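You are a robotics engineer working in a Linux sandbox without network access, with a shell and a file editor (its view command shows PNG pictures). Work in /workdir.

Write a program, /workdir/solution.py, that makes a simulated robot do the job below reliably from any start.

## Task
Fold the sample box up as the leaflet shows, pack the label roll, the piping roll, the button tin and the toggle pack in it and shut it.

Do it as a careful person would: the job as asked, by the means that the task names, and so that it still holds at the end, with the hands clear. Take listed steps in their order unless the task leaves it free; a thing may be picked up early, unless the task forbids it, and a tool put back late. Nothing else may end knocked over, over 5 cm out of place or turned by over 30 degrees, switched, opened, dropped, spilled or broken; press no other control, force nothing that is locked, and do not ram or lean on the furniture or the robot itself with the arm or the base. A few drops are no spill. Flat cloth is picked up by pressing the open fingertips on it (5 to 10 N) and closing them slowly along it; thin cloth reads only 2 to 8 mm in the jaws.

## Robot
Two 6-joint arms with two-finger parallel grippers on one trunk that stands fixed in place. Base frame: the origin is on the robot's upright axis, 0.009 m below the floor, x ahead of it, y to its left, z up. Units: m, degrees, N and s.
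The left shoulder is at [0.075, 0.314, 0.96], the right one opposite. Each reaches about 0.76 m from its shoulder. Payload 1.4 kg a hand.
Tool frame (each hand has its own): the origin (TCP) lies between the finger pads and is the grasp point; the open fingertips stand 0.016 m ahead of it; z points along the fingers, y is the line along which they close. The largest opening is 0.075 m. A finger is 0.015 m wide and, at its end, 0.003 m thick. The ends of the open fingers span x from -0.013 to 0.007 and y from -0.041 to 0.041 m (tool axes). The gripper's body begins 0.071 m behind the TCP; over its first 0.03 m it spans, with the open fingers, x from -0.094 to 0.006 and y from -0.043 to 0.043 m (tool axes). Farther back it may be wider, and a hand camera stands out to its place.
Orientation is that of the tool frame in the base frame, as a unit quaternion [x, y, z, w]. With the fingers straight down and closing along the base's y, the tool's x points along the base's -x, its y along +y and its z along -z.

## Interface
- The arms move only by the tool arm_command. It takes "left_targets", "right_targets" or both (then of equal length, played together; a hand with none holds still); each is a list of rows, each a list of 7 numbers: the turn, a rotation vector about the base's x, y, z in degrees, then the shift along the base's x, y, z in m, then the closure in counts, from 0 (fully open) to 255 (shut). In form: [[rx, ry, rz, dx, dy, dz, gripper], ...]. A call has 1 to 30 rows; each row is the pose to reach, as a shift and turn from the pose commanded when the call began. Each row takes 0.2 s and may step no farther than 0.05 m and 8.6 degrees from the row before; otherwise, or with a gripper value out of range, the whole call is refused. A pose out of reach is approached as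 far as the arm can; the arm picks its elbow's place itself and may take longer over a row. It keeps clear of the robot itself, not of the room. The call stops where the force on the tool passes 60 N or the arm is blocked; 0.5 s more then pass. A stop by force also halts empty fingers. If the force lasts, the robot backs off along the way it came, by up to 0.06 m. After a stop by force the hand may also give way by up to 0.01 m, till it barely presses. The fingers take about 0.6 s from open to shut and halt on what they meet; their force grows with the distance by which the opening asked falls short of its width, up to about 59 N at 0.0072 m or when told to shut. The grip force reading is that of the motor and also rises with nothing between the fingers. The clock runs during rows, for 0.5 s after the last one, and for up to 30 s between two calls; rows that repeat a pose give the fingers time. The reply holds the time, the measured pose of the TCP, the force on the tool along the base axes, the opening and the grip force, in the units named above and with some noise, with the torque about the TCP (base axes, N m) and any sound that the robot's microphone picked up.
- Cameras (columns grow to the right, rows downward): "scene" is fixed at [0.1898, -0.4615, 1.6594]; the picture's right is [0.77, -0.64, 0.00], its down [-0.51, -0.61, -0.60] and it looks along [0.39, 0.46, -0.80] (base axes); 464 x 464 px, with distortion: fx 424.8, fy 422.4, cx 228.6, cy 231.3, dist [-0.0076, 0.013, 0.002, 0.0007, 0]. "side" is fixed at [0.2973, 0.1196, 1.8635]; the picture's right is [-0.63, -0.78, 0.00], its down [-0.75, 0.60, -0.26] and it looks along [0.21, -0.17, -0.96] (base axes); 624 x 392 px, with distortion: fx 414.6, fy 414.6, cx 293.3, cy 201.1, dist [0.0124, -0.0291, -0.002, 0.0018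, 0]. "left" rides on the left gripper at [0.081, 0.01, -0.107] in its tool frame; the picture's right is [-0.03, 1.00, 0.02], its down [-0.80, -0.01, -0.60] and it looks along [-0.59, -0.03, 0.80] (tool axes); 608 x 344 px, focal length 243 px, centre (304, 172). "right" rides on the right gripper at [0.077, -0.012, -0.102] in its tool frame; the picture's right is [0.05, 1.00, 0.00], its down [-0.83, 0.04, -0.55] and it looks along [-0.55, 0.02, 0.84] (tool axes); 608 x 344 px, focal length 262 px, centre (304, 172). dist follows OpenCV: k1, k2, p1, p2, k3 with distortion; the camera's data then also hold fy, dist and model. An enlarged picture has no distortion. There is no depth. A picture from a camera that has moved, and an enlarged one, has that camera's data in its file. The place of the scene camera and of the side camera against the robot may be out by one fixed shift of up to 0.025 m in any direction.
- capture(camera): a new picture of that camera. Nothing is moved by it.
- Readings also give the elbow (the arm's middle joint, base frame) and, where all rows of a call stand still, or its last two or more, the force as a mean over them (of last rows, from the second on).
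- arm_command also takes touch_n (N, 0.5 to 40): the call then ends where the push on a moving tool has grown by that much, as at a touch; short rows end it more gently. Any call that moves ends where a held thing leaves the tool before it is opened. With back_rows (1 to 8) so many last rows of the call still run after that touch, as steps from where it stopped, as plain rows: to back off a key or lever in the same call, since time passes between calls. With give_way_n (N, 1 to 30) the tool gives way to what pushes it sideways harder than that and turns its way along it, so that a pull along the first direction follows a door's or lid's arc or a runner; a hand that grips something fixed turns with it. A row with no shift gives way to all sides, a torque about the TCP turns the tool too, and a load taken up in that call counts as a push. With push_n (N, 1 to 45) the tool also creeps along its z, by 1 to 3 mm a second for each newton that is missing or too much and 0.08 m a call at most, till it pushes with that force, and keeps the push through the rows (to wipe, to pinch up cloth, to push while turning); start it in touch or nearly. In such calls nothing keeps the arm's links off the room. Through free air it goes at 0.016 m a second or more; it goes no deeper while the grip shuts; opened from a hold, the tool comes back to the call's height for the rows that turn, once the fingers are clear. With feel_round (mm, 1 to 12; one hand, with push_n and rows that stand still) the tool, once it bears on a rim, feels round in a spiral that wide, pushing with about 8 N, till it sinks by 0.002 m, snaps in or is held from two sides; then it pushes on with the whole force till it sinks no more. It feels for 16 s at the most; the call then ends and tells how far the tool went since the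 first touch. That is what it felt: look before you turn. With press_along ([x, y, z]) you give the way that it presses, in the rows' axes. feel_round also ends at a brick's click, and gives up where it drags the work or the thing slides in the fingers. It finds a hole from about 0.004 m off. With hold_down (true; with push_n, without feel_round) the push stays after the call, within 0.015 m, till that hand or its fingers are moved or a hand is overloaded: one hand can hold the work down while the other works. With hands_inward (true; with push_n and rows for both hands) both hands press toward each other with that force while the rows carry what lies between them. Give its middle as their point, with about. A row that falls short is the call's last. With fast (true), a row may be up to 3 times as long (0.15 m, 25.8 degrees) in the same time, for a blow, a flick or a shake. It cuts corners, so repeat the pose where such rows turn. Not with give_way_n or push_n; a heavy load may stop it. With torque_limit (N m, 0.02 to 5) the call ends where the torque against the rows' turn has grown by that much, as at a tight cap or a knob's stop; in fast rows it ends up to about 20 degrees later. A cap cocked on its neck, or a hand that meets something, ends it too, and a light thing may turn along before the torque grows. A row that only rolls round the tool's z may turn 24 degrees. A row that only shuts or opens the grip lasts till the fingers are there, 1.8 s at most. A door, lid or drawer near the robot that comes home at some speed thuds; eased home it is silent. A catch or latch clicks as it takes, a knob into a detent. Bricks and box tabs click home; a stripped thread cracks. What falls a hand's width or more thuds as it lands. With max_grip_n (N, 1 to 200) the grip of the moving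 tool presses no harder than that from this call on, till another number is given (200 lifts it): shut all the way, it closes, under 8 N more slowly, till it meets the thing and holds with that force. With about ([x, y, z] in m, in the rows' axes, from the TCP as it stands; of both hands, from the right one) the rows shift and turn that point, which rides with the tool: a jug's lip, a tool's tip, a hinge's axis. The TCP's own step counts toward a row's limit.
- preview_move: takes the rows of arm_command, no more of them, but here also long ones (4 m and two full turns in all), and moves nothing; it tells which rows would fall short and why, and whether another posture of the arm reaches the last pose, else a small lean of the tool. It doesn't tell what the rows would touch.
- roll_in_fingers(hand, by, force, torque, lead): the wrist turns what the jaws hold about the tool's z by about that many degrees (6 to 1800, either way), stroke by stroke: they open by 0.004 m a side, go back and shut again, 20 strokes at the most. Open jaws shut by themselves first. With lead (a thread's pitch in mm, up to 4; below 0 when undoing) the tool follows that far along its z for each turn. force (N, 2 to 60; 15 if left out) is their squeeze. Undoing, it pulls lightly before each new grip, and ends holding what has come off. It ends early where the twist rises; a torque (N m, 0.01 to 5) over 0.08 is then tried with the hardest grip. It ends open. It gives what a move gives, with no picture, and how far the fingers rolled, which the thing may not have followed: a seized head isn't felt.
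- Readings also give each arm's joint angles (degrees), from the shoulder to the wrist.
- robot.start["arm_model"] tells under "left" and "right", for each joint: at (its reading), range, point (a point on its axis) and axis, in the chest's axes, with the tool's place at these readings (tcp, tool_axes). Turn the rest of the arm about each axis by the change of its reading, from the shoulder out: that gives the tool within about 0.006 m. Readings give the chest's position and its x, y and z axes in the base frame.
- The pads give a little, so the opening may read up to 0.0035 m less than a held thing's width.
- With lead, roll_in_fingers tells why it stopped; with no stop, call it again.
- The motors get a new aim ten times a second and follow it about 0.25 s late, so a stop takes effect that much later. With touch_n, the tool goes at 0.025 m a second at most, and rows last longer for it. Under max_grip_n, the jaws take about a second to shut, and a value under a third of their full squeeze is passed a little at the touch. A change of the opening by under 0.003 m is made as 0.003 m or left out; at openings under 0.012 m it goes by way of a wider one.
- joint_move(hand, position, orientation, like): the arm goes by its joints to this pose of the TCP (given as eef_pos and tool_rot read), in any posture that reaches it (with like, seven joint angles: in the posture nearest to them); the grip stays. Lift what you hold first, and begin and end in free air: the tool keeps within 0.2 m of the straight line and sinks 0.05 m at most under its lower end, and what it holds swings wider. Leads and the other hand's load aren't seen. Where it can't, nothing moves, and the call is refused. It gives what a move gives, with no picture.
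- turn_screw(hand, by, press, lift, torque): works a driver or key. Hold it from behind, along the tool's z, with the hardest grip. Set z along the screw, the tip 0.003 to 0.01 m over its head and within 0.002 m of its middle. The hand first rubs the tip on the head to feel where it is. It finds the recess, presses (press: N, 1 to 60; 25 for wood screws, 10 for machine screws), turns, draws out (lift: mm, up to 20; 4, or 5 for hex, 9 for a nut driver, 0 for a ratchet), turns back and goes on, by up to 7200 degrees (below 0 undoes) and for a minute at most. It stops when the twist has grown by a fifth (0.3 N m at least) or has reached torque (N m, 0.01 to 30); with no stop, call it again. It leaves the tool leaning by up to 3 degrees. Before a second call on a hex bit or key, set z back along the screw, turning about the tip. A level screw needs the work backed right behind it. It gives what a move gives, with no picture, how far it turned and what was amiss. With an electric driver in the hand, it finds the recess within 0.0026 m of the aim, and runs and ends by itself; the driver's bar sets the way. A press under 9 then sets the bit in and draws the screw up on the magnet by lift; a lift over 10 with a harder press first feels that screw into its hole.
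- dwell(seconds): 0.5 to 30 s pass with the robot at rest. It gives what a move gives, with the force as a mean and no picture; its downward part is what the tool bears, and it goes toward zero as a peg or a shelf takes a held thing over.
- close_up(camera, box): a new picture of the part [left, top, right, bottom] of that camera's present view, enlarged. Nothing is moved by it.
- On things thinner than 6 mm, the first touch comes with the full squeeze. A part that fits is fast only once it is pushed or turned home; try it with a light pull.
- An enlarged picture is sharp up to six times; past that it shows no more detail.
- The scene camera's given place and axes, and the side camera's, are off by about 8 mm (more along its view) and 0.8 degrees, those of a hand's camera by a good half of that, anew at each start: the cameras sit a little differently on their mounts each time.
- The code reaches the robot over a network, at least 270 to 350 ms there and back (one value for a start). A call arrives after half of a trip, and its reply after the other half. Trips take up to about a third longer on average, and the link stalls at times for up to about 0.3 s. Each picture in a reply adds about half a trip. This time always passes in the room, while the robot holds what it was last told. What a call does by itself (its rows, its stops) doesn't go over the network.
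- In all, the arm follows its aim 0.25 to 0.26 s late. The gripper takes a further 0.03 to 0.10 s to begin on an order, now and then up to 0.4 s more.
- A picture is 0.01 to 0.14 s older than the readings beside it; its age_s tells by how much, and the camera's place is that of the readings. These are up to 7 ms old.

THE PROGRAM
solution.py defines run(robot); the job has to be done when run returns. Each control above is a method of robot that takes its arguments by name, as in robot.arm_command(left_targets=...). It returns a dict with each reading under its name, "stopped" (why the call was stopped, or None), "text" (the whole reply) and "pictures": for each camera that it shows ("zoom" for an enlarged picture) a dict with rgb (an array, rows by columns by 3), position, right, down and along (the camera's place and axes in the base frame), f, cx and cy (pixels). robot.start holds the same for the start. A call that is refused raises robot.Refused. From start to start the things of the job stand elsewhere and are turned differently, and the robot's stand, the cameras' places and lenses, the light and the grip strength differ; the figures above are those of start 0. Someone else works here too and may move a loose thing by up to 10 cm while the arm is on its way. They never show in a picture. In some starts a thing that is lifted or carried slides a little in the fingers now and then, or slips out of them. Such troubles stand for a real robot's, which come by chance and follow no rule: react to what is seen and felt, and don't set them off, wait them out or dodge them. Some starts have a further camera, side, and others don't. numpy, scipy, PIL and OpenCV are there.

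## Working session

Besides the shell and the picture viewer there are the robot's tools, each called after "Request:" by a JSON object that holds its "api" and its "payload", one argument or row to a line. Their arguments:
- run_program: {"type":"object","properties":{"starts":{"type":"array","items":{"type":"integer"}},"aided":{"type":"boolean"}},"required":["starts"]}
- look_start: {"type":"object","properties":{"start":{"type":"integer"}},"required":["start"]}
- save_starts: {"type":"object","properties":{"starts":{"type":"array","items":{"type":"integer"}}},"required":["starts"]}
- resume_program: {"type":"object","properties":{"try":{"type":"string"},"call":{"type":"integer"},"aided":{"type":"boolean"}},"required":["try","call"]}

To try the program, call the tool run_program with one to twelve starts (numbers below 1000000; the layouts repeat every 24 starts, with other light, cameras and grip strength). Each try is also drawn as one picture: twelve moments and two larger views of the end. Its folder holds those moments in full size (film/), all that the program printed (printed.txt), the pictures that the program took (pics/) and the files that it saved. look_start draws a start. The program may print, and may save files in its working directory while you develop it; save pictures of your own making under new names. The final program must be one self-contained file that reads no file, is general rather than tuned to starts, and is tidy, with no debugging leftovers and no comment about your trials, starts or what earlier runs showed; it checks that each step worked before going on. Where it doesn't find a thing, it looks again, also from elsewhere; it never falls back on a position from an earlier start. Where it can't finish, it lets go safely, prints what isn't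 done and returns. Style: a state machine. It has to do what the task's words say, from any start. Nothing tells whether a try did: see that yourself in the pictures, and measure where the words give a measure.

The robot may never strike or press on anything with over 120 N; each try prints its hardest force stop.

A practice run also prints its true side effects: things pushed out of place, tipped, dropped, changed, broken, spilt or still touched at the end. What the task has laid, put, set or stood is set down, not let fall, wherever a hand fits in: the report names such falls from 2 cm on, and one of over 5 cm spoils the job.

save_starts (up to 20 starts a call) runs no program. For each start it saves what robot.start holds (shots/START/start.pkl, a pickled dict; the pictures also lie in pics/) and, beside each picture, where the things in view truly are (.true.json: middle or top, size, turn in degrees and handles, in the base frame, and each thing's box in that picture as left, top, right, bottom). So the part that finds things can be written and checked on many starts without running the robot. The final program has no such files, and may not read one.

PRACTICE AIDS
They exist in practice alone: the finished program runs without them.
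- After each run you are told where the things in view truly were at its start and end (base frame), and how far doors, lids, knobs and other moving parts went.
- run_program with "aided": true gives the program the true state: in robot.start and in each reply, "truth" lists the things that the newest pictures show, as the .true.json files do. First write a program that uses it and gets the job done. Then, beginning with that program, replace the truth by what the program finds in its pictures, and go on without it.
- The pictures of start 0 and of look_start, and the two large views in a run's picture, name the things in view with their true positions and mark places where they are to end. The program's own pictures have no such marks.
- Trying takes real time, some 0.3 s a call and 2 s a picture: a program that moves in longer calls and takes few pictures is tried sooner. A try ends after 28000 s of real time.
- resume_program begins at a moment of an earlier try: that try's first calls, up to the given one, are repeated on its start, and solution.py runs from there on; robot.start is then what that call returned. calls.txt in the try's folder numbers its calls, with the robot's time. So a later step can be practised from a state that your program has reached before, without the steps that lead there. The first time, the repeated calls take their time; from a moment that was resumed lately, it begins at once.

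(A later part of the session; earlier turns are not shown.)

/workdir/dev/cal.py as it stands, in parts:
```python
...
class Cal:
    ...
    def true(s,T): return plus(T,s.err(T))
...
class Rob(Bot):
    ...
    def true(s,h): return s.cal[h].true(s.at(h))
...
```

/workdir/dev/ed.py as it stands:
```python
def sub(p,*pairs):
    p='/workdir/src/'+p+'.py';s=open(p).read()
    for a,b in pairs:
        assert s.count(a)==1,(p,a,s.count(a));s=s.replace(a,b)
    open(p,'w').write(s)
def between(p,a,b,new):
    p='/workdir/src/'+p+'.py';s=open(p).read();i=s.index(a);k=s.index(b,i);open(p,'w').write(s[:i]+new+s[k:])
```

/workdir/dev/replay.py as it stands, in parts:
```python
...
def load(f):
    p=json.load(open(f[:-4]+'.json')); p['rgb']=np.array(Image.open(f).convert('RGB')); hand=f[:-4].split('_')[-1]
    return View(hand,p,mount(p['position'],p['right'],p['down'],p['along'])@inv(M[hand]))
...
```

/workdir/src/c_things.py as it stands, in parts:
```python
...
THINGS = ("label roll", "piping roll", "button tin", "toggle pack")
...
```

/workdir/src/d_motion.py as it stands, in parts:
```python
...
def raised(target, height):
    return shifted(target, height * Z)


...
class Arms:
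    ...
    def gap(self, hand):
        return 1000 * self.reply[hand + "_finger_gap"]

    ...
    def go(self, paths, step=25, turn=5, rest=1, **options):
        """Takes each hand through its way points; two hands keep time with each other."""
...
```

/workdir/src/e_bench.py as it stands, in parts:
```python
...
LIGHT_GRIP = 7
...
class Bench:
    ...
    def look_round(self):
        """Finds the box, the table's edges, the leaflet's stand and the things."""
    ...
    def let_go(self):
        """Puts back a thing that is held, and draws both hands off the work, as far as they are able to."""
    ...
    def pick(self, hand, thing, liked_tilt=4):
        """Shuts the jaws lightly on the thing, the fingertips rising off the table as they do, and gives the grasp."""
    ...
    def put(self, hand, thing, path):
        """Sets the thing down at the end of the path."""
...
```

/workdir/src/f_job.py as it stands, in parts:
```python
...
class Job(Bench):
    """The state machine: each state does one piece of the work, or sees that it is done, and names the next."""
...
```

```bash
cd /workdir && grep -n "def \|^class " src/f_job.py; sed -n '/^class Job/,/def raise_/p' src/f_job.py | head -120
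```

```text
18:def crease_way(fold, facing, tilt, inset, roll, gap=WIDE, press=0, shove=0):
26:def plan_stroke(length, inset, angle, furthest):
42:def crease_vantage(fold, facing, tilt, angle):
47:def crease_needs(hand, *stance):
52:def ear_way(flank, end, angle, gap):
61:def pitch_way(pitch):
67:def front_place(wall, top):
75:def front_way(wall, top, push=ZERO, heading=180, gap=0, lean=0):
80:def corner_way(wall, top, x, z, push=ZERO):
87:def pinch_way(gap, height, press=0):
92:def flap_way(wall, flap, gap, pull=0):
98:def lid_way(wall, lid, reach, off=0):
104:def clamp_way(lid, reach=62, off=0, push=ZERO):
112:def tuck_way(y, z, lean=30, push=ZERO):
117:def packing_ways(hand, thing, column, tilt):
135:class Job(Bench):
138:    def __init__(self, robot):
142:    def survey(self):
147:    def clear_table(self):
156:    def fold_sides(self):
160:    def fold_ears(self):
182:    def fold_front(self):
213:    def fold_wings(self):
217:    def fold_flap(self):
221:    def raise_back(self):
244:    def pack(self):
259:        def room(column):
267:    def shut(self):
284:    def crease_any(self, folds, enough, furthest, usual):
291:        def merit(option, boxes=None):
304:    def crease(self, hand, stance, furthest):
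319:        def at(roll, gap=wide, force=0):
344:    def bend_ear(self, flank, end):
349:        def sweep(start, finish):
367:    def press_front(self, pitching):
378:    def tip_front(self):
403:    def push_top(self, reach):
416:    def pinch_front(self):
434:    def lock_front(self, presser):
451:    def check_ears(self):
459:    def overview(self, hand):
468:    def lift_lid(self):
481:    def push_lid(self, *stages):
494:    def lower_lid(self, lid):
508:    def tuck_flap(self):
525:    def press_lid(self):
543:    def lid_height(self):
547:    def is_shut(self):
550:    def pack_thing(self, hand, thing, column):
570:    def check_packed(self, thing):
583:    def recover(self):
590:def run(robot):
class Job(Bench):
    """The state machine: each state does one piece of the work, or sees that it is done, and names the next."""

    def __init__(self, robot):
        super().__init__(robot)
        self.flat_strokes, self.front_tried = Counter(), False

    def survey(self):
        """find the box and the things"""
        self.look_round()
        return "clear_table"

    def clear_table(self):
        """make room for the box"""
        ordered = sorted(THINGS, key=lambda thing: self.things[thing].place[1])
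        for hand, thing in [*product(["right"], ordered[:2]), *product(["left"], ordered[:1:-1])]:
            if self.misplaced(hand, thing):
                self.put_aside(hand, thing, self.pick(hand, thing))
                return "clear_table"
        return "fold_sides"

    def fold_sides(self):
        """fold up the sides"""
        return "fold_sides" if self.crease_any(("right side", "left side"), 79, 146, LID_AWAY) else "fold_ears"

    def fold_ears(self):
        """fold in the ears"""
        holders, needs = {}, {}
        ends = {flank: [end for end in END if self.belief.angle(f"{flank} {end} ear") < 80] for flank in FLANK}
        for flank in filter(ends.get, FLANK):
            sense = FLANK[flank]
            holder = holders[flank] = way(vec(-50 * sense, 12, HALF_CARD), attitude(90, 3, -24 * sense), 0, -12 * Z)
            ways = [raised(ear_way(flank, end, angle, 5), height) for end in ends[flank]
                    for angle, height in ((0, 0), (0, 55), (25, 0), (50, 0), (86, 55), (120, 0), (EAR_BEND[end], 0))]
            needs[flank] = {OTHER[flank]: [holder, raised(holder, 80)], flank: ways,
                            "both": [{OTHER[flank]: holder, flank: target} for target in ways]}
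        if not needs:
            return "fold_front"
        flank = max(needs, key=lambda flank: self.ease_of(needs[flank]))
        if self.bring(needs[flank], LID_AWAY):
            self.hold(OTHER[flank], holders[flank])
            for end in ends[flank]:
                self.bend_ear(flank, end)
            self.arms.park(flank)
            self.visit(OTHER[flank], raised(holders[flank], 80))
        return "fold_ears"

    def fold_front(self):
        """fold up the front wall and roll it over the ears till its tabs click"""
        if self.front_tried:
            self.check_ears()
        if self.belief.locked:
            return "fold_wings"
        holder = way(vec(-87, 28, 22), attitude(90), 0, vec(0, -2, -20))
        presser = way(vec(-65, -67, 49), attitude(90, 4, -65), 0, -16 * Z)
        pitching = [pitch_way(pitch) for pitch in range(0, PITCH + 1, 3)]
        rolling = [front_way(90, 20), corner_way(87, 55, 87, 32), front_way(88, 95, gap=60, lean=10), pinch_way(34, 6)]
        needs = {"left": [holder, raised(holder, 70), presser, raised(pitching[0], 84), pitching[-1], OVERHEAD],
                 "right": [shifted(front_way(20, 0), vec(0, -16, z)) for z in (0, 60)] + rolling,
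                 "both": [{"left": holder, "right": target} for target in rolling]}
        if not self.bring(needs, LID_AWAY):
            return "fold_front"
        if self.belief.angle("front wall") < 17:
            self.press_front(pitching)
            return "fold_front"
        self.arms.park("right")
        self.take("left", "left side", raised(holder, 0), 200)
        self.work({"left": [holder]})
        self.belief.expect("left side", 90, 2)
        self.arms.heard, self.front_tried = "", True
        self.tip_front()
        self.pinch_front()
        self.work({"left": [raised(holder, 0)]})
        self.arms.jaws("left", 25)
        self.work({"left": [shifted(holder, shift)._replace(gap=25) for shift in vec([-3, 0, 45], [-50, 0, 55])]})
        self.lock_front(presser)
        return "fold_front"

    def fold_wings(self):
        """fold up the lid's wings"""
        return "fold_wings" if self.crease_any(("right wing", "left wing"), 92, 170, LID_NEAR) else "fold_flap"

    def fold_flap(self):
        """fold up the lid's flap"""
        return "fold_flap" if self.crease_any(("flap",), 58, 116, LID_LEFT) else "raise_back"

    def raise_back(self):
```

```bash
cd /workdir && sed -n 117,134p src/f_job.py; sed -n 244,283p src/f_job.py; sed -n 550,605p src/f_job.py; cat src/a_base.py | sed -n 1,120p
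```

```text
def packing_ways(hand, thing, column, tilt):
    """A thing's way over the wall to its place: the left hand fills the back row, the right hand the front row."""
    if thing == "toggle pack":
        down, y, heading = (22, 28, 0) if hand == "left" else (-22, -22, 180)
    else:
        down, y, heading = (24, 37, -90) if hand == "left" else (-27, -17, 90)
    x, entry = 35.5 * column, (-145, down) if hand == "left" else (40, -125)
    axes = attitude(heading, np.clip(tilt, *((-9, -5) if heading == -90 else (-10, 25))))
    return [way(place, axes) for place in vec([*entry, 75], [x, down, 75], [x, down, 10], [x, y, 5.5])]


# ----------------------------------------------------------------------------------------- the job

STATES = ("survey", "clear_table", "fold_sides", "fold_ears", "fold_front", "fold_wings", "fold_flap", "raise_back",
          "pack", "shut")
MOST_ROUNDS, MOST_TROUBLES = 45, 8  # in any one state


    def pack(self):
        """pack the things"""
        for thing, seen in list(self.things.items()):
            if self.off_box(seen.place) < 30:
                self.check_packed(thing)
        if not self.things:
            return "shut"
        hand, first = "left" if len(self.packed) < 2 else "right", len(self.packed) % 2 == 0
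        nearest = sorted(self.things, key=lambda thing: -SIDE[hand] * self.things[thing].place[1])
        thing = min(nearest[:1 + first], key=THINGS.index)
        needs = {each: [target for column in (1, -1) for target in packing_ways(each, THINGS[0], column, 4)]
                 + packing_ways(each, "toggle pack", -SIDE[each], 4) for each in SIDE}
        if (not self.packed or self.ease_of(needs) < 0) and not self.bring(needs, LID_ASLANT):
            return "pack"

        def room(column):
            place = apply(packing_ways(hand, thing, column, 0)[-1].tool, TIP)[:2]
            return min([40, *(norm(place - taken) for taken in self.packed.values())])

        column = -SIDE[hand] if thing == "toggle pack" else max((SIDE[hand], -SIDE[hand]), key=room)
        self.pack_thing(hand, thing, column)
        return "pack"

    def shut(self):
        """shut the lid"""
        wall, lid = self.belief.angle("back wall"), self.belief.angle("lid")
        if self.is_shut():
            return None
        stop, tucked = tuck_way(-77, 32), tuck_way(-55, 58, 14)
        needs = {"right": [stop, tuck_way(-100, 105), tucked], "both": [{"left": clamp_way(81), "right": tucked}],
                 "left": [lid_way(wall, lid, LID_REACH, 110), lid_way(90, 28, LID_REACH), clamp_way(90)]}
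        if self.bring(needs, LID_LEFT):
            self.visit_alone("right", shifted(stop, vec(0, -35, 45)))
            self.work({"right": [shifted(stop, -18 * Y), stop]}, step=12)
            self.push_lid((90, max(lid, 28), LID_REACH))
            self.lower_lid(max(lid, 28))
            self.tuck_flap()
            self.press_lid()
        return "shut"

    def pack_thing(self, hand, thing, column):
        """Takes a thing to its place in the box, going there and back by the table's front to clear the lid."""
        arms, belief = self.arms, self.belief
        grasp = self.pick(hand, thing, -7 if hand == "left" and thing != "toggle pack" else 4)
        if grasp.endwise:
            self.put_aside(hand, thing, grasp)
            return
        near = vec(290, 300 * SIDE[hand], belief.table + 45)
        bypass = way(near + max(0, 40 - self.desk.depth(near[:2])) * X, attitude(0, -5))
        path = packing_ways(hand, thing, column, grasp.tilt)
        for target in (bypass, framed(belief.box, path[0])):
            self.convey(hand, thing, target)
        with suppress(Trouble):
            self.look(OTHER[hand])
        self.put(hand, thing, self.on_box({hand: path})[hand])
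        self.work({hand: [raised(path[1], 3), raised(path[0], 8)]})
        belief.loosen(3, 2)
        self.look(hand)
        arms.travel(hand, raised(bypass, 30))

    def check_packed(self, thing):
        """Looks into the box for a thing that was let go in it or close by, and failing that all over the table."""
        belief, seen = self.belief, self.things[thing]
        inside = sight(belief, [self.overview("right")], thing, belief.mean[:2] + NEARBY, self.vacant, [CARD])
        if inside.likeness > ALIKE or bears_out(inside, seen.place):
            seen = inside
        else:
            with suppress(Trouble):
                seen = self.things[thing] = self.seek("right", thing)
        if self.off_box(seen.place) < 0:
            self.packed[thing] = self.in_box_frame(seen.place)
            del self.things[thing]

    def recover(self):
        """Gets the hands out of whatever they were at, and finds the box afresh."""
        self.let_go()
        if self.desk is not None:
            self.find_box()


def run(robot):
    job, state, upset = Job(robot), STATES[0], False
    rounds, troubles = Counter(), Counter()
    while state and rounds[state] < MOST_ROUNDS and troubles[state] < MOST_TROUBLES:
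        rounds[state] += 1
        try:
            if upset:
                job.recover()
            state, upset = getattr(job, state)(), False
        except (Trouble, robot.Refused) as trouble:
            print(f"While trying to {getattr(job, state).__doc__}: {trouble}.")
            troubles[state] += 1
            upset = True
    job.let_go()
    for undone in STATES[STATES.index(state):] if state else ():
        print(f"Not done: {getattr(job, undone).__doc__}.")
"""Folds a die-cut mailer box, packs four small things in it and shuts it.

Lengths are in mm, angles in degrees and forces in N; poses are 4 x 4 matrices in the base frame.
The box frame lies in the middle of the box's floor, x towards its right side and y towards its lid.
"""
import re
from collections import Counter, namedtuple
from contextlib import suppress
from itertools import product

import cv2
import numpy as np
from numpy.linalg import inv, norm
from scipy.ndimage import binary_dilation, gaussian_filter1d, map_coordinates
from scipy.spatial.transform import Rotation


class Trouble(Exception):
    """A step did not go as meant."""


# ---------------------------------------------------------------------------------------- geometry

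X, Y, Z = np.eye(3)
ZERO = np.zeros(3)


def vec(*values):
    return np.array(values, float)


def unit(v):
    return v / norm(v, axis=-1, keepdims=True)


def dot(a, b):
    return (a * b).sum(-1)


def sin(angle):
    return np.sin(np.radians(angle))


def cos(angle):
    return np.cos(np.radians(angle))


def bearing(x, y):
    return np.degrees(np.arctan2(y, x))


def wrap(angle):
    return (angle + 180) % 360 - 180


def rot(turn):
    """The matrix of a rotation vector."""
    return cv2.Rodrigues(np.radians(turn))[0]


def turn_of(matrix):
    return Rotation.from_matrix(matrix[:3, :3]).as_rotvec(degrees=True)


def pose(place, axes=np.eye(3)):
    result = np.eye(4)
    result[:3, :3], result[:3, 3] = axes, place
    return result


def flat_pose(x, y, z, yaw):
    """One or many level poses."""
    rows = cos(yaw), -sin(yaw), 0, x, sin(yaw), cos(yaw), 0, y, 0, 0, 1, z, 0, 0, 0, 1
    return np.stack(np.broadcast_arrays(*rows), -1).reshape(*np.shape(x), 4, 4)


def apply(frame, points):
    return points @ frame[:3, :3].T + frame[:3, 3]


def nudge(frame, change):
    """The frame shifted by change[:3] and turned on the spot by change[3:]."""
    return pose(frame[:3, 3] + change[:3], rot(change[3:]) @ frame[:3, :3])


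def change_between(start, end):
    return np.r_[end[:3, 3] - start[:3, 3], turn_of(end[:3, :3] @ start[:3, :3].T)]


def blend(start, end, part):
    return nudge(start, part * change_between(start, end))


def strides(start, end, step, turn):
    """How many steps of at most this length and turn lie between two poses."""
    change = change_between(start, end)
    return max(1, int(np.ceil(max(norm(change[:3]) / step, norm(change[3:]) / turn))))


# ---------------------------------------------------------------------------------------- the arms

SIDE = {"left": 1, "right": -1}
OTHER = {"left": "right", "right": "left"}
SHOULDER = {hand: vec(60, 300 * side, 960) for hand, side in SIDE.items()}
COLLAR, UPPER_ARM, FOREARM, WRIST, ELBOW_BEND = 20, 264, np.hypot(245, 60), 73.9, bearing(245, 60)
WRIST_TO_TOOL = vec(44.5, 0, 166.2)
JOINT_RANGE = vec([-148, -88, 25, -88, 2, -118], [173, 118, 175, 88, 178, 118])
JOINT_STIFFNESS = vec(80, 80, 80, 10, 10, 10)  # N m / rad
FINGERS_DOWN = np.diag([-1.0, 1.0, -1.0])
BODY, BODY_MARGIN = vec(116, 828), 45  # the x and z of the trunk's front upper edge, and how far the hands keep off
TIP = vec(1, 0, 16)
WIDE = 75
HAND_CORNERS = vec(*[(x, side * y, z) for x, y, z in [(0, 41, 16), (-95, 45, -55), (100, 22, -110), (-45, 54, -170)]
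                     for side in (1, -1)])
BALL_RADII = vec(21, 23, 29, 45, 18, 17, 11, 13)


def chain(hand, joints):
    """The tool's pose, and a point on the axis and the axis of each joint."""
    side = SIDE[hand]
```

```bash
cd /workdir && for d in runs/146_*; do echo $d; cat $d/printed.txt; echo; done; sed -n 462,520p runs/142_start5039/calls.txt | cut -c1-220; cat dev/replay.py; cat dev/margins.py
```

```text
runs/146_start25
A37.6/8 37.6/9 | A37.2/9 37.2/9 | A37.2/8 37.2/8 | B37.6/9 37.6/9 | A36.8/10 36.8/9 | A36.8/10 36.8/10 | A36.8/10 36.8/10 | B52.4/9 52.4/8 | A36.8/9 36.8/10 | A36.4/10 36.4/10 | A36.8/5 36.8/5 | B48.0/9 48.0/9 | A33.6/13! 33.2/7 | 
runs/146_start35
A40.3/10 40.3/10 | A40.6/7 40.6/7 | A40.0/10 40.0/10 | B40.3/14 39.4/5 | A38.7/11 38.7/12 | A39.0/7 39.0/8 | A39.0/6 39.0/6 | B39.0/10 39.0/10 | A38.7/10 38.7/12 | A39.0/7 39.0/8 | A39.0/6 39.0/6 | B38.7/12 38.1/5 | A37.8/10 37.8/10 | A37.8/12 37.4/6! | 
runs/146_start48
A38.8/10 38.8/10 | A39.0/7 39.0/8 | A39.0/6 39.0/7 | B39.0/10 39.0/10 | A39.0/8 39.0/8 | A38.2/10 38.2/10 | A38.0/10 38.0/10 | B38.6/10 38.4/10 | A38.0/11 38.0/10 | A37.6/11 37.6/11 | A37.2/10 37.2/12 | B37.4/14 36.8/7 | A36.8/11 36.8/10 | A36.8/11 36.8/10 | A36.8/11 36.8/11 | B37.0/11 36.8/11 | A36.8/9 36.8/10 | A36.8/11 36.8/10 | A36.8/11 36.8/10 | B37.2/11 37.0/11 | 
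runs/146_start5023
A39.3/9 39.3/9 | A38.9/12 36.1/17! | 
462 1365.5 s arm_command
463 1368.5 s arm_command
464 1368.8 s capture
465 1373.4 s arm_command
466 1376.4 s arm_command
467 1376.7 s capture
468 1379.4 s arm_command
469 1380.6 s arm_command
470 1386.2 s arm_command
471 1387.5 s arm_command
472 1388.5 s arm_command
473 1390.0 s arm_command
474 1391.0 s arm_command
475 1392.2 s arm_command
476 1393.2 s arm_command
477 1394.5 s arm_command
478 1395.7 s arm_command
479 1396.8 s arm_command
480 1398.8 s arm_command
481 1402.0 s arm_command
482 1404.9 s arm_command
483 1405.2 s capture
484 1408.3 s arm_command
485 1411.2 s arm_command
486 1411.5 s capture
487 1414.6 s arm_command
488 1417.9 s arm_command
489 1418.2 s capture
490 1421.4 s arm_command
491 1421.8 s capture
492 1424.4 s arm_command
493 1425.6 s arm_command
494 1428.6 s arm_command
495 1429.8 s arm_command
496 1430.9 s arm_command
497 1435.5 s arm_command
498 1436.5 s joint_move
499 1437.5 s joint_move
500 1439.7 s arm_command
501 1441.0 s arm_command
502 1442.2 s arm_command
503 1443.2 s arm_command
504 1445.3 s arm_command
505 1448.5 s arm_command
506 1451.4 s arm_command
507 1451.7 s capture
508 1454.8 s arm_command
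509 1457.7 s arm_command
510 1458.0 s capture
511 1461.1 s arm_command
512 1464.4 s arm_command
513 1464.7 s capture
514 1468.4 s arm_command
515 1472.6 s arm_command
516 1472.9 s capture
517 1477.1 s arm_command
518 1477.5 s capture
519 1480.5 s arm_command
520 1480.8 s capture
import sys,json,glob,os; sys.path.insert(0,'/workdir')
from solution import *
from PIL import Image
np.set_printoptions(precision=1,suppress=True,linewidth=200)
def mount(p,r,d,a):
    u,_,v=np.linalg.svd(np.c_[r,d,a]); return pose(1000*vec(*p),u@v)
M={'left':mount([0.081,0.01,-0.107],[-0.03,1,0.02],[-0.8,-0.01,-0.6],[-0.59,-0.03,0.8]),'right':mount([0.077,-0.012,-0.102],[0.05,1,0],[-0.83,0.04,-0.55],[-0.55,0.02,0.84])}
def load(f):
    p=json.load(open(f[:-4]+'.json')); p['rgb']=np.array(Image.open(f).convert('RGB')); hand=f[:-4].split('_')[-1]
    return View(hand,p,mount(p['position'],p['right'],p['down'],p['along'])@inv(M[hand]))
def open_box(x,y,z,yaw):
    b=Belief(); b.mean[:4]=x,y,z,yaw; b.cov[:4,:4]=np.diag(np.square([15,15,3,6.]))
    b.lock(LOCKED)
    for f,a,s in (('left back ear',90,2),('right back ear',90,2),('back wall',48,8),('lid',12,8),('flap',65,5),('left wing',96,4),('right wing',96,4)): b.expect(f,a,s)
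    return b
import sys; sys.path.insert(0,'/workdir/dev')
from replay import *
import solution,pickle
from multiprocessing import Pool
class R: start={h+k:v for h in SIDE for k,v in (('_tool_rot',[0,1,0,0]),('_eef_pos',[.3,0,1]))}
def one(d):
    cv2.setNumThreads(1)
    fs=[f for f in sorted(glob.glob(d+'/pics/*.png')) if not os.path.basename(f).startswith('000')][:12]
    views=[load(f) for f in fs]; it=iter(views); j=Job(R); j.arms.park=lambda *a:None
    def vf(hand,*a):
        v=next(it); assert v.hand==hand
        if hand not in j.calibrated: j.belief.see_fingertips(v,75); j.calibrated.add(hand)
        return v
    j.view_from=vf
    try: j.look_round()
    except Trouble as e: return d+' '+str(e)
    pickle.dump((j.belief,j.desk,j.things,fs),open('/tmp/sv_%s.pkl'%os.path.basename(d),'wb'))
    out=os.path.basename(d)
    for t in THINGS:
        s=j.things[t]
        f=sight(j.belief,views,t,grid((430,0),(330,660),3),lambda p:j.on_table(p)&(j.desk.depth(p)<WORK_DEPTH)&(norm(p-s.place,axis=-1)>45)) if t in('label roll','toggle pack') else None
        out+=' | %s %.2f'%(t[:3],s.likeness)
        if f: out+=' vs %.2f %s%s'%(f.likeness,f.place.astype(int),''.join(o[:3] for o in THINGS if norm(j.things[o].place-f.place)<40))
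    return out
if __name__=='__main__':
    for r in Pool(2).imap(one,sorted(sum((glob.glob('/workdir/runs/%s_*'%n) for n in sys.argv[1:]),[]))): print(r,flush=True)
```

```bash
cd /workdir; ls runs/142_start5039; cat runs/142_start5039/printed.txt; ls shots/0 | head; python3 - <<'E'
import json,glob
f=glob.glob('/workdir/shots/0/pics/*scene*.true.json')[0]
for t in json.load(open(f)) if isinstance(json.load(open(f)),list) else json.load(open(f)).get('things',[]):
    if any(k in t['name'] for k in('tin','roll','pack')): print(t)
E
```

```text
calls.txt
film
film.png
pics
printed.txt
solution.py
While trying to pack the things: the button tin is not between the fingers.
While trying to pack the things: the button tin slipped out of the fingers.
While trying to pack the things: the button tin is not to be seen.
While trying to pack the things: the button tin is not to be seen.
While trying to pack the things: the button tin is not to be seen.
While trying to pack the things: the button tin is not to be seen.
While trying to pack the things: the button tin is not to be seen.
While trying to pack the things: the button tin is not to be seen.
Not done: pack the things.
Not done: shut the lid.
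pics
start.pkl
{'name': 'label roll', 'centre': [0.498, -0.111, 0.759], 'corners': [[0.524, -0.115, 0.758], [0.518, -0.094, 0.758], [0.471, -0.107, 0.758], [0.477, -0.128, 0.758]], 'top_z': 0.768, 'box': [225, 294, 247, 317]}
{'name': 'piping roll', 'centre': [0.482, -0.208, 0.759], 'corners': [[0.495, -0.182, 0.759], [0.473, -0.181, 0.759], [0.468, -0.234, 0.759], [0.49, -0.236, 0.759]], 'top_z': 0.769, 'box': [247, 326, 271, 353]}
{'name': 'button tin', 'centre': [0.45, 0.304, 0.759], 'size': [0.047, 0.047, 0.022], 'yaw': 62.0, 'tilt': 0, 'foot_top_z': [0.749, 0.77], 'box': [114, 199, 133, 217]}
{'name': 'toggle pack', 'centre': [0.584, 0.346, 0.76], 'size': [0.06, 0.04, 0.022], 'yaw': -33.0, 'tilt': 0, 'foot_top_z': [0.749, 0.77], 'box': [146, 169, 168, 186]}
```

```bash
cd /workdir && python3 - <<'E'
import sys; sys.path[:0]=['dev']
from ed import sub
sub('e_bench',
('LIGHT_GRIP = 7\n','GRIPS = dict(zip(THINGS, (7, 7, 14, 8.2)))  # how hard each thing is squeezed\n'),
('''        arms.go({hand: [raised(grasp.target, -1)]})
        arms.jaws(hand, 0, LIGHT_GRIP)
''','''        arms.go({hand: [raised(grasp.target, -1 if "roll" in thing else 1.5)]})
        arms.jaws(hand, 0, GRIPS[thing])
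'''),
('arms.jaws(hand, 0, LIGHT_GRIP) <','arms.jaws(hand, 0, GRIPS[thing]) <'))
E
cat > src/z_exp.py <<'E'
def exp(self):
    self.look_round()
    a=self.arms
    _j=a.jaws
    def S(h):
        s='%.1f/%.0f'%(a.gap(h),a.reply[h+'_finger_force'])+'!'*('crack' in a.heard);return s
    def jaws(h,gap,*f):
        if gap: print(S(h),end=' | ')
        r=_j(h,gap,*f)
        if not gap: print(S(h),end=' ')
        return r
    a.jaws=jaws
    for t,n in(('toggle pack',8),('button tin',2)):
        h='left' if self.things[t].place[1]>0 else 'right';print('\n',t,h);a.heard=''
        for i in range(n):
            try:
                g=self.pick(h,t).target._replace(gap=None)
                self.put(h,t,[raised(g,30),g])
            except Trouble as e: print(e);self.let_go()
            if 'crack' in a.heard: break
    del a.jaws
Job.exp=exp
E
./build "ticks=1,state='exp'"
```

```text
(no output)
```

Request:
{"api": "run_program", "payload": {
  "starts": [25,5023],
  "aided": true
}}

```text
start 25: the program ran to its end; ended at 237 s after 87 calls; force stops 0; side effects: trim toggles broken; picture: runs/147_start25/film.png
truly, at the start (base frame, m): sample box middle [0.499, 0.02, 0.744], turned 130.0 degrees; label roll middle [0.508, -0.382, 0.753]; sample box inside top [0.498, 0.019, 0.746], turned 130.0 degrees; piping roll middle [0.294, 0.119, 0.752]; button tin middle [0.308, -0.298, 0.753], turned -124.0 degrees; toggle pack middle [0.474, 0.224, 0.753], turned 146.0 degrees; sample box lid flap middle [0.292, -0.154, 0.744], turned to 0.0 degrees (shut 90.0, open 0.0); sample box lid middle [0.358, -0.099, 0.744], turned to 0.0 degrees (shut 90.0, open 0.0); sample box right back ear middle [0.356, 0.043, 0.744], turned to 0.0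 degrees (shut 90.0, open 0.0); sample box right lid wing middle [0.291, -0.025, 0.744], turned to 0.0 degrees (shut 90.0, open 0.0); sample box right side middle [0.428, 0.104, 0.744], turned to 0.0 degrees (shut 90.0, open 0.0); sample box left lid wing middle [0.42, -0.177, 0.744], turned to 0.0 degrees (shut 90.0, open 0.0); sample box back wall middle [0.427, -0.041, 0.744], turned to -0.0 degrees (shut 90.0, open 0.0); sample box left back ear middle [0.498, -0.125, 0.744], turned to 0.0 degrees (shut 90.0, open 0.0); sample box right front ear middle [0.503, 0.167, 0.744], turned to -0.0 degrees (shut 90.0, open 0.0); sample box front wall middle [0.572, 0.082, 0.744], turned to -0.0 degrees (shut 90.0, open 0.0)
truly, at the end (base frame, m): sample box middle [0.499, 0.02, 0.744], turned 130.0 degrees; label roll middle [0.508, -0.382, 0.753]; sample box inside top [0.498, 0.019, 0.746], turned 130.0 degrees; piping roll middle [0.294, 0.119, 0.752]; button tin middle [0.304, -0.297, 0.753], turned -123.0 degrees; toggle pack middle [0.474, 0.224, 0.753], turned 144.0 degrees; sample box lid flap middle [0.292, -0.154, 0.744], turned to 0.0 degrees (shut 90.0, open 0.0); sample box left lid wing middle [0.42, -0.177, 0.744], turned to 0.0 degrees (shut 90.0, open 0.0); sample box lid middle [0.358, -0.099, 0.744], turned to 0.0 degrees (shut 90.0, open 0.0); sample box right front ear middle [0.503, 0.167, 0.744], turned to -0.0 degrees (shut 90.0, open 0.0); sample box right side middle [0.428, 0.104, 0.744], turned to 0.0 degrees (shut 90.0, open 0.0); sample box left back ear middle [0.498, -0.125, 0.744], turned to 0.0 degrees (shut 90.0, open 0.0); sample box right back ear middle [0.356, 0.043, 0.744], turned to 0.0 degrees (shut 90.0, open 0.0); sample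 box right lid wing middle [0.291, -0.025, 0.744], turned to 0.0 degrees (shut 90.0, open 0.0); sample box back wall middle [0.427, -0.041, 0.744], turned to -0.0 degrees (shut 90.0, open 0.0); leaflet middle [0.698, -0.455, 0.875], turned -91.0 degrees
truly, parts that move: sample box lid flap turns from 90 (shut) to 0 (open) degrees: 0 at the start, 0 to 0 on the way, 0 at the end; sample box lid turns from 90 (shut) to 0 (open) degrees: 0 at the start, 0 to 0 on the way, 0 at the end; sample box right back ear turns from 90 (shut) to 0 (open) degrees: 0 at the start, 0 to 0 on the way, 0 at the end; sample box right lid wing turns from 90 (shut) to 0 (open) degrees: 0 at the start, 0 to 0 on the way, 0 at the end; sample box right side turns from 90 (shut) to 0 (open) degrees: 0 at the start, 0 to 0 on the way, 0 at the end; sample box left lid wing turns from 90 (shut) to 0 (open) degrees: 0 at the start, 0 to 0 on the way, 0 at the end; sample box back wall turns from 90 (shut) to 0 (open) degrees: -0 at the start, -0 to -0 on the way, -0 at the end; sample box left back ear turns from 90 (shut) to 0 (open) degrees: 0 at the start, 0 to 0 on the way, 0 at the end

 toggle pack left
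36.8/6 36.8/7 36.8/6 | 36.0/9 36.0/10 36.4/10 | 35.6/19 32.8/7! 32.8/6! | 
 button tin right
50.8/14 50.8/14 50.8/15 | 50.8/15 50.8/15 50.8/15 |

start 5023: the program ran to its end; ended at 355 s after 140 calls; force stops 0; side effects: none; picture: runs/147_start5023/film.png
truly, at the start (base frame, m): sample box middle [0.438, 0.131, 0.735], turned 104.0 degrees; label roll middle [0.278, -0.112, 0.743]; sample box inside top [0.436, 0.131, 0.736], turned 104.0 degrees; piping roll middle [0.493, -0.031, 0.743]; button tin middle [0.231, 0.362, 0.743], turned 156.0 degrees; toggle pack middle [0.462, 0.396, 0.743], turned -172.0 degrees; sample box left lid wing middle [0.279, -0.011, 0.735], turned to 0.0 degrees (shut 90.0, open 0.0); sample box lid middle [0.258, 0.087, 0.735], turned to -0.0 degrees (shut 90.0, open 0.0); sample box left back ear middle [0.372, 0.002, 0.735], turned to 0.0 degrees (shut 90.0, open 0.0); sample box lid flap middle [0.175, 0.066, 0.735], turned to -0.0 degrees (shut 90.0, open 0.0); sample box right back ear middle [0.319, 0.215, 0.735], turned to 0.0 degrees (shut 90.0, open 0.0); sample box back wall middle [0.345, 0.108, 0.735], turned to -0.0 degrees (shut 90.0, open 0.0); sample box right lid wing middle [0.231, 0.183, 0.735], turned to 0.0 degrees (shut 90.0, open 0.0); sample box right side middle [0.411, 0.238, 0.735], turned to 0.0 degrees (shut 90.0, open 0.0); sample box left side middle [0.464, 0.024, 0.735], turned to 0.0 degrees (shut 90.0, open 0.0); sample box right front ear middle [0.506, 0.262, 0.735], turned to -0.0 degrees (shut 90.0, open 0.0)
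truly, at the end (base frame, m): sample box middle [0.438, 0.131, 0.735], turned 104.0 degrees; label roll middle [0.278, -0.112, 0.743]; sample box inside top [0.436, 0.131, 0.736], turned 104.0 degrees; piping roll middle [0.493, -0.031, 0.743]; button tin middle [0.226, 0.361, 0.743], turned 156.0 degrees; toggle pack middle [0.451, 0.392, 0.743], turned -171.0 degrees; sample box right back ear middle [0.319, 0.215, 0.735], turned to 0.0 degrees (shut 90.0, open 0.0); sample box right lid wing middle [0.231, 0.183, 0.735], turned to 0.0 degrees (shut 90.0, open 0.0); sample box right side middle [0.411, 0.238, 0.735], turned to 0.0 degrees (shut 90.0, open 0.0); sample box right front ear middle [0.506, 0.262, 0.735], turned to -0.0 degrees (shut 90.0, open 0.0); sample box back wall middle [0.345, 0.108, 0.735], turned to -0.0 degrees (shut 90.0, open 0.0); sample box lid middle [0.258, 0.087, 0.735], turned to -0.0 degrees (shut 90.0, open 0.0); sample box lid flap middle [0.175, 0.066, 0.735], turned to -0.0 degrees (shut 90.0, open 0.0); sample box front wall middle [0.53, 0.154, 0.735], turned to -0.0 degrees (shut 90.0, open 0.0); sample box wall top middle [0.556, 0.161, 0.735], turned to -0.0 degrees (shut 90.0, open 0.0); sample box left lid wing middle [0.279, -0.011, 0.735], turned to 0.0 degrees (shut 90.0, open 0.0)
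truly, parts that move: sample box left lid wing turns from 90 (shut) to 0 (open) degrees: 0 at the start, 0 to 0 on the way, 0 at the end; sample box lid turns from 90 (shut) to 0 (open) degrees: -0 at the start, -0 to -0 on the way, -0 at the end; sample box left back ear turns from 90 (shut) to 0 (open) degrees: 0 at the start, 0 to 0 on the way, 0 at the end; sample box lid flap turns from 90 (shut) to 0 (open) degrees: -0 at the start, -0 to -0 on the way, -0 at the end; sample box right back ear turns from 90 (shut) to 0 (open) degrees: 0 at the start, 0 to 0 on the way, 0 at the end; sample box back wall turns from 90 (shut) to 0 (open) degrees: -0 at the start, -0 to -0 on the way, -0 at the end; sample box right lid wing turns from 90 (shut) to 0 (open) degrees: 0 at the start, 0 to 0 on the way, 0 at the end; sample box right side turns from 90 (shut) to 0 (open) degrees: 0 at the start, 0 to 0 on the way, 0 at the end

 toggle pack left
36.1/14 36.8/8 36.8/8 | 36.6/10 36.6/11 36.6/10 | 36.8/5 36.8/6 36.8/5 | 36.6/10 36.6/9 36.6/9 | 36.8/8 36.8/7 36.8/8 | 36.8/6 36.8/7 36.8/7 | 36.8/6 36.8/6 36.8/6 | 36.8/6 36.8/6 36.8/7 | 
 button tin left
48.1/15 48.1/15 48.1/15 | an arm could not follow its path
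75.0/0 |
```

```bash
cd /workdir; tail -12 runs/147_start5023/log.txt | cut -c1-330; for r in 118 119 121 122 123 124 125 126 144 145; do for d in runs/${r}_*; do echo "== $d"; head -c 1500 $d/printed.txt; echo; done; done
```

```text
130 pick:6 | 
131 pick:6 l[275 149  45] g75/0 |  left hand out of reach, approached as far as the arm can: row 1 (row 1: the arm would meet the robot's body; short by 0.006 m and 0.0 degrees)
132 pick:6 | 
133 pick:6 | 
134 let_go:5 l[275 148  45] g75/0 | 
135 let_go:5 | 
136 let_go:14 l[275 148  45] g75/0 | 
137 let_go:16 | 
138 let_go:17 | 
== end None 138
139 let_go:5 | 
140 let_go:5 | 
== runs/118_start30

== runs/118_start34

== runs/118_start48

== runs/118_start49

== runs/118_start50

== runs/118_start51

== runs/118_start52

== runs/118_start53

== runs/119_start53

== runs/121_start53

== runs/122_start53

== runs/123_start25
 lim 3 38.8/5 (3.5s) 39.2/2 38.4/7 38.8/3 35.2/14 32.4/5 ! 32.8/2 32.8/4 32.8/2 32.0/7 32.8/3 31.2/6 32.0/2 31.6/4 32.0/2
59  l[ 170 -113    6] g50/0 | 
60  l[ 170 -113    6] g31/11 | 
61  l[ 170 -113    6] g51/0 | 
62  l[ 170 -113    6] g31/7 | 
63  l[ 170 -113    6] g52/0 | 
64  l[ 170 -113    6] g31/6 | 
65  l[ 170 -113    6] g53/0 | 
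66  l[ 170 -113    6] g30/8 | 
67  l[ 170 -113    6] g54/0 | 
68  l[ 170 -113    6] g30/5 | 
69  l[ 170 -113    6] g55/0 | 
70  l[ 170 -113    6] g30/8 | 
71  l[ 170 -113    6] g56/0 | 
72  l[ 170 -113    6] g30/10 | 
73  l[ 170 -113    6] g50/0 | 
74  l[ 170 -113    6] g30/11 | 
75  l[ 171 -113    6] g51/0 | 
76  l[ 171 -112    5] g30/21 | 
77  l[ 171 -112    5] g52/0 | 
78  l[ 171 -112    5] g29/9 | 
79  l[ 171 -112    5] g54/0 | 
80  l[ 172 -112    5] g29/6 | 
81  l[ 172 -112    5] g54/0 | 
82  l[ 172 -112    5] g29/6 | 
83  l[ 172 -112    5] g55/0 | 
84  l[ 172 -112    5] g29/9 | 
85  l[ 172 -112    5] g56/0 | 
86  l[ 172 -112    5] g29/7 | 
87  l[ 172 -112    5] g50/0 | 
88  l[ 172 -112    5] g29/6 | 
## lim 7 31.2/11 (2.2s) 31.2/7 30.8/6 30.4/8 30.4/5 30.0/8 29.6/10 29.6/11 29.6/21 29.2/9 29.2/6 28.8/6 28.8/9 28.8/7 28.8/6
89  l[ 172 -112    5] g50/0 | 
90  l[ 172 -112    5] g28/12 | 
91  l[ 172 -112    5] g51/0 | 
92  l[ 172 -112    5] g29/8 | 
93  l[ 172 -112    5] g52/0 | 
94  l[ 172 -112    5] g28/10 | 
95  l[ 172 -112    5] g52/0 | 
96  l[ 172 -112    5] g28/12 | 
97  l[ 172 -112    5] g54/0 | 
98  l[ 172 -112    5] g29/7 | 
99  l[
== runs/124_start25
lim 3 56.8/6 56.8/6 55.2/14 48.8/18 ! 46.4/3 47.2/5 46.4/21 45.6/15 46.8/3 46.0/7 46.8/4 46.4/5 46.4/7 46.0/5 45.6/6 45.6/6 46.4/3 45.6/6 44.8/20 44.8/6 44.8/6 44.8/6 44.0/7 44.0/6 43.6/22
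lim 7 43.2/11 43.2/10 43.6/7 43.2/9 43.6/7 43.6/6 43.2/9 43.2/9 43.2/17 43.2/9 43.6/7 43.6/6 43.2/9 43.2/9 43.6/6 43.2/9 43.2/10 43.6/7 43.2/10 43.2/10 43.6/7 43.2/10 43.2/9 43.2/18 43.6/7
12:43.2/9.4 16:42.8/15.4 20:42.0/17.8 22:42.0/18.5 24:40.0/19.5 26:36.0/22.1 28:33.6/23.7 31:30.4/26.9 34:27.2/33.7 38:27.2/33.6 42:27.2/33.4 48:27.2/45.2 55:27.2/56.4 

== runs/125_start25
108 43.24 42.8/0.1(1.1); 109 42.94 42.8/0.0(1.2); 110 42.65 42.8/0.1(1.1); 111 42.35 42.8/0.0(1.2); 112 42.06 41.6/0.1(1.1); 113 41.76 41.6/0.1(1.0); 114 41.47 41.6/0.1(1.2); 115 41.18 40.8/0.1(1.3); 116 40.88 40.8/0.1(1.2); 117 40.59 40.8/0.1(1.3); 118 40.29 39.6/0.0(1.2); 119 40.00 39.6/0.1(1.4); 120 39.71 39.6/0.1(1.0); 121 39.41 39.6/0.1(1.2); ap: 0.0
right_finger_force: 39.9
right_joint angles: [-14.3, 10.8, 0.0, 104.0, 75.3, 90.6, -13.8]
right_elbow: [0.127, -0.3171, 1.2189]
left joints allow a turn about the tool's z of: [100.0, -140.0]
chest position: [-0.0002, 0.0, 0.96]
chest axes: [[1.0, 0.0, 0.0], [0.0, 1.0, 0.0], [0.0, 0.0, 1.0]]
122 39.12 39.2/1.7(1.0)
123 38.82 38.0/8.3(1.4) 39.2/1.0(5.8) 39.2/0.7(1.0) 39.2/0.3(5.8) 39.2/0.4(5.8) 39.2/0.2(1.1)
124 38.53 38.8/2.2(1.0) 39.2/1.3(5.8) 37.6/8.9(1.4) 38.8/0.9(1.1) 39.2/0.3(5.8) 39.2/0.3(5.8)
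125 38.24 38.4/2.1(1.1) 38.4/0.0(1.9)! 38.4/0.0(1.0) 38.4/0.1(1.3) 38.4/0.0(1.2) 38.4/0.0(1.2)
126 37.94 37.6/0.0(1.2) 37.6/0.1(1.1) 37.6/0.1(1.3) 37.6/0.1(1.3) 37.6/0.1(1.2) 37.6/0.1(1.2)
127 37.65 37.6/0.1(1.1) 37.6/0.1(1.2) 37.6/0.1(1.1) 37.6/0.0(1.2) 37.6/0.1(1.1) 37.6/0.2(1.0)
128 37.35 37.6/0.1(1.0) 37.6/0.1(1.2) 37.6/0.1(1.1) 37.6/0.2(1.3) 37.6/0.1(1.0) 37.6/0.1(1.2)
129 37.06 37.6/0.0(1.2) 37.6/0.0(1.2) 37.6/0.0(1.2) 37.6/0.1(1.2) 37.6/0.1(1.1) 37.6/0.1(1.2)
130 36.76 36.4/0.1(1.2) 36.4/0.1(1.5) 36.4/0.1(1.2) 36.4/0.2(1.3) 36.4/0.1(1.1) 36.4/0.0(1.4)

== runs/126_start25
50>42.0/12 41>40.8/5 38>38.4/10 38>38.4/9 38>38.4/8 38>38.4/8 38>38.4/8 38.4/9
51>39.6/11 39>39.2/8 38>38.4/5 38>38.4/5 38>38.4/5 38>38.4/5 38>38.4/5 38.4/5
52>48.8/11 48>48.0/8 48>48.0/7 48>47.6/6 48>38.4/10 38>38.4/9 38>38.4/9 38.4/9
50>42.4/12 41>41.2/6 41>41.2/6 38>38.4/9 38>38.4/8 38>38.4/8 38>38.4/8 38.4/8
51>38.0/5 38>38.0/5 38>38.0/6 38>38.0/6 38>38.0/6 38>38.0/5 38>38.0/6 38.0/6
52>39.2/11 38>38.4/8 38>38.4/8 38>38.4/8 38>38.4/8 38>38.0/6 38>38.0/6 38.0/6
50>37.2/6 37>37.2/5 37>37.2/7 37>37.2/6 37>37.2/7 37>37.2/6 37>37.2/7 37.2/6
51>38.0/11 38>37.6/8 38>37.6/8 38>37.6/7 38>37.6/8 38>37.6/7 37>37.2/8 37.2/8
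52>42.8/12 43>42.8/11 42>42.4/8 42>42.0/7 37>37.2/11 37>37.2/11 37>36.8/10 36.8/10
50>38.4/11 38>37.6/7 38>37.6/7 38>37.6/7 38>37.6/6 37>37.2/5 37>37.2/5 37.2/5
51>38.4/11 38>37.6/8 38>37.6/8 38>37.6/7 38>37.6/6 37>37.2/5 37>37.2/5 37.2/6
52>37.6/12 37>37.2/8 37>37.2/8 37>37.2/8 37>37.2/8 37>37.2/8 37>37.2/8 37.2/8
50>38.8/11 38>37.6/5 38>37.6/6 38>37.6/6 38>37.6/6 38>37.6/6 36>36.0/7 36.0/6
51>48.0/9 47>47.2/6 47>47.2/5 44>44.0/5 36>36.0/10 36>35.6/10 36>35.6/9 35.6/10

== runs/144_start25
44:43.6/0 43:42.8/0 42:40.8/0 41:39.6/0 40:39.6/0 39:39.2/1 38:38.8/4
38 38.4/4>74.4/0 38.4/5 38.4/5 38.4/5 37.6/0!>74.8/0!

== runs/145_start25
38.4/11 38.4/11 38.0/10 | 38.4/10 37.2/6 37.6/6 | 37.2/15 36.8/5 37.2/5 | 37.2/11 37.2/10 36.8/8 | 36.8/14 36.0/6 36.4/7 | 36.8/11 35.6/6 35.6/7 | 35.6/13 35.2/5! 35.2/6 | 
```

```bash
cd /workdir && for r in 119 144; do d=$(ls -d runs/${r}_* | head -1); sed -n '/^def exp/,/^CFG/p' $d/solution.py | cut -c1-260; done
```

```text
def exp(job):
    arms=job.arms;P=lambda *a:print('##',*a,file=D.log)
    if D.n<50:
        h='right'
        for back in (4,6,7,10):
            out=[]
            for g in np.arange(48,43,-0.7):
                a=arms.jaws(h,g+back);b=arms.jaws(h,g);out.append('%.1f:%.1f/%.1f'%(g,a-g-back,b-g))
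            P('back',back,*out)
        job.find(h,'toggle pack');grasp=job.grasp_for(h,'toggle pack')[0]
        arms.go({h:[raised(grasp,28),raised(grasp,3)]},step=10);arms.heard='';out=[]
        for g in np.arange(43,30,-0.5):
            arms.jaws(h,g+7);b=arms.jaws(h,g);out.append('%.1f:%.1f/%.1f'%(g,b,arms.squeeze(h)))
            if 'crack' in arms.heard: break
        P('pack',*out,arms.heard)
        return None
    b=job.belief
    for press,tilt,lean,gap,sg in ((8,None,0,75,1),(20,12,0,75,1),(32,12,0,75,-1),(15,0,0,75,1),(15,35,0,75,-1),(15,12,35,0,1),(3,12,0,75,-1)):
        grip=way(vec(0,40,HALF_CARD),attitude(45,12 if tilt is None else tilt,lean),gap,-press*Z)
        job.hold('left',grip);t0=true_box();d=sg*vec(-36,-48,0)
        g=framed(b.box,grip)
        arms.go({'left':[shifted(g,d*k/6)._replace(push=press*(0.4*unit(d)-Z)) for k in range(1,7)]},step=15)
        b.loosen(30,6);job.release('left',grip)
        P('slide',press,tilt,lean,gap,d,true_box()-t0)
    return None
Job.exp=exp
CFG=dict(resume='118_start53/state26 118_start48/state95',ticks=1,state='exp')
def exp(self):
    a,h,t=self.arms,'left','toggle pack';out=[]
    def J(g):
        a.heard='';w=a.jaws(h,g,7);return w,a.reply[h+'_finger_force']
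    def S(): return '%.1f/%.0f'%(a.gap(h),a.reply[h+'_finger_force'])+'!'*('crack' in a.heard)
    a.park(OTHER[h]);self.find(h,t);g=self.grasp_for(h,t).target
    a.go({h:[raised(g,28),raised(g,3)]},step=10);J(50)
    for target in range(44,34,-1):
        J(target+6);w,f=J(target);out.append('%d:%s'%(target,S()))
        if f>=3: break
    print(*out)
    for less,n in((0,20),(1,20),(2,20),(4,12)):
        out=[]
        for i in range(n):
            J(target-less+7);c='!'*('crack' in a.heard);J(target-less);s=S()
            if i%4==0: a.go({h:[raised(g,10),raised(g,3)]},step=10);s+='>'+S()
            out.append(c+s)
            if '!' in out[-1]: print(target-less,*out);return
        print(target-less,*out)
Job.exp=exp
CFG=dict(resume='123_start25/state26',ticks=1,fails=0,state='exp')
```

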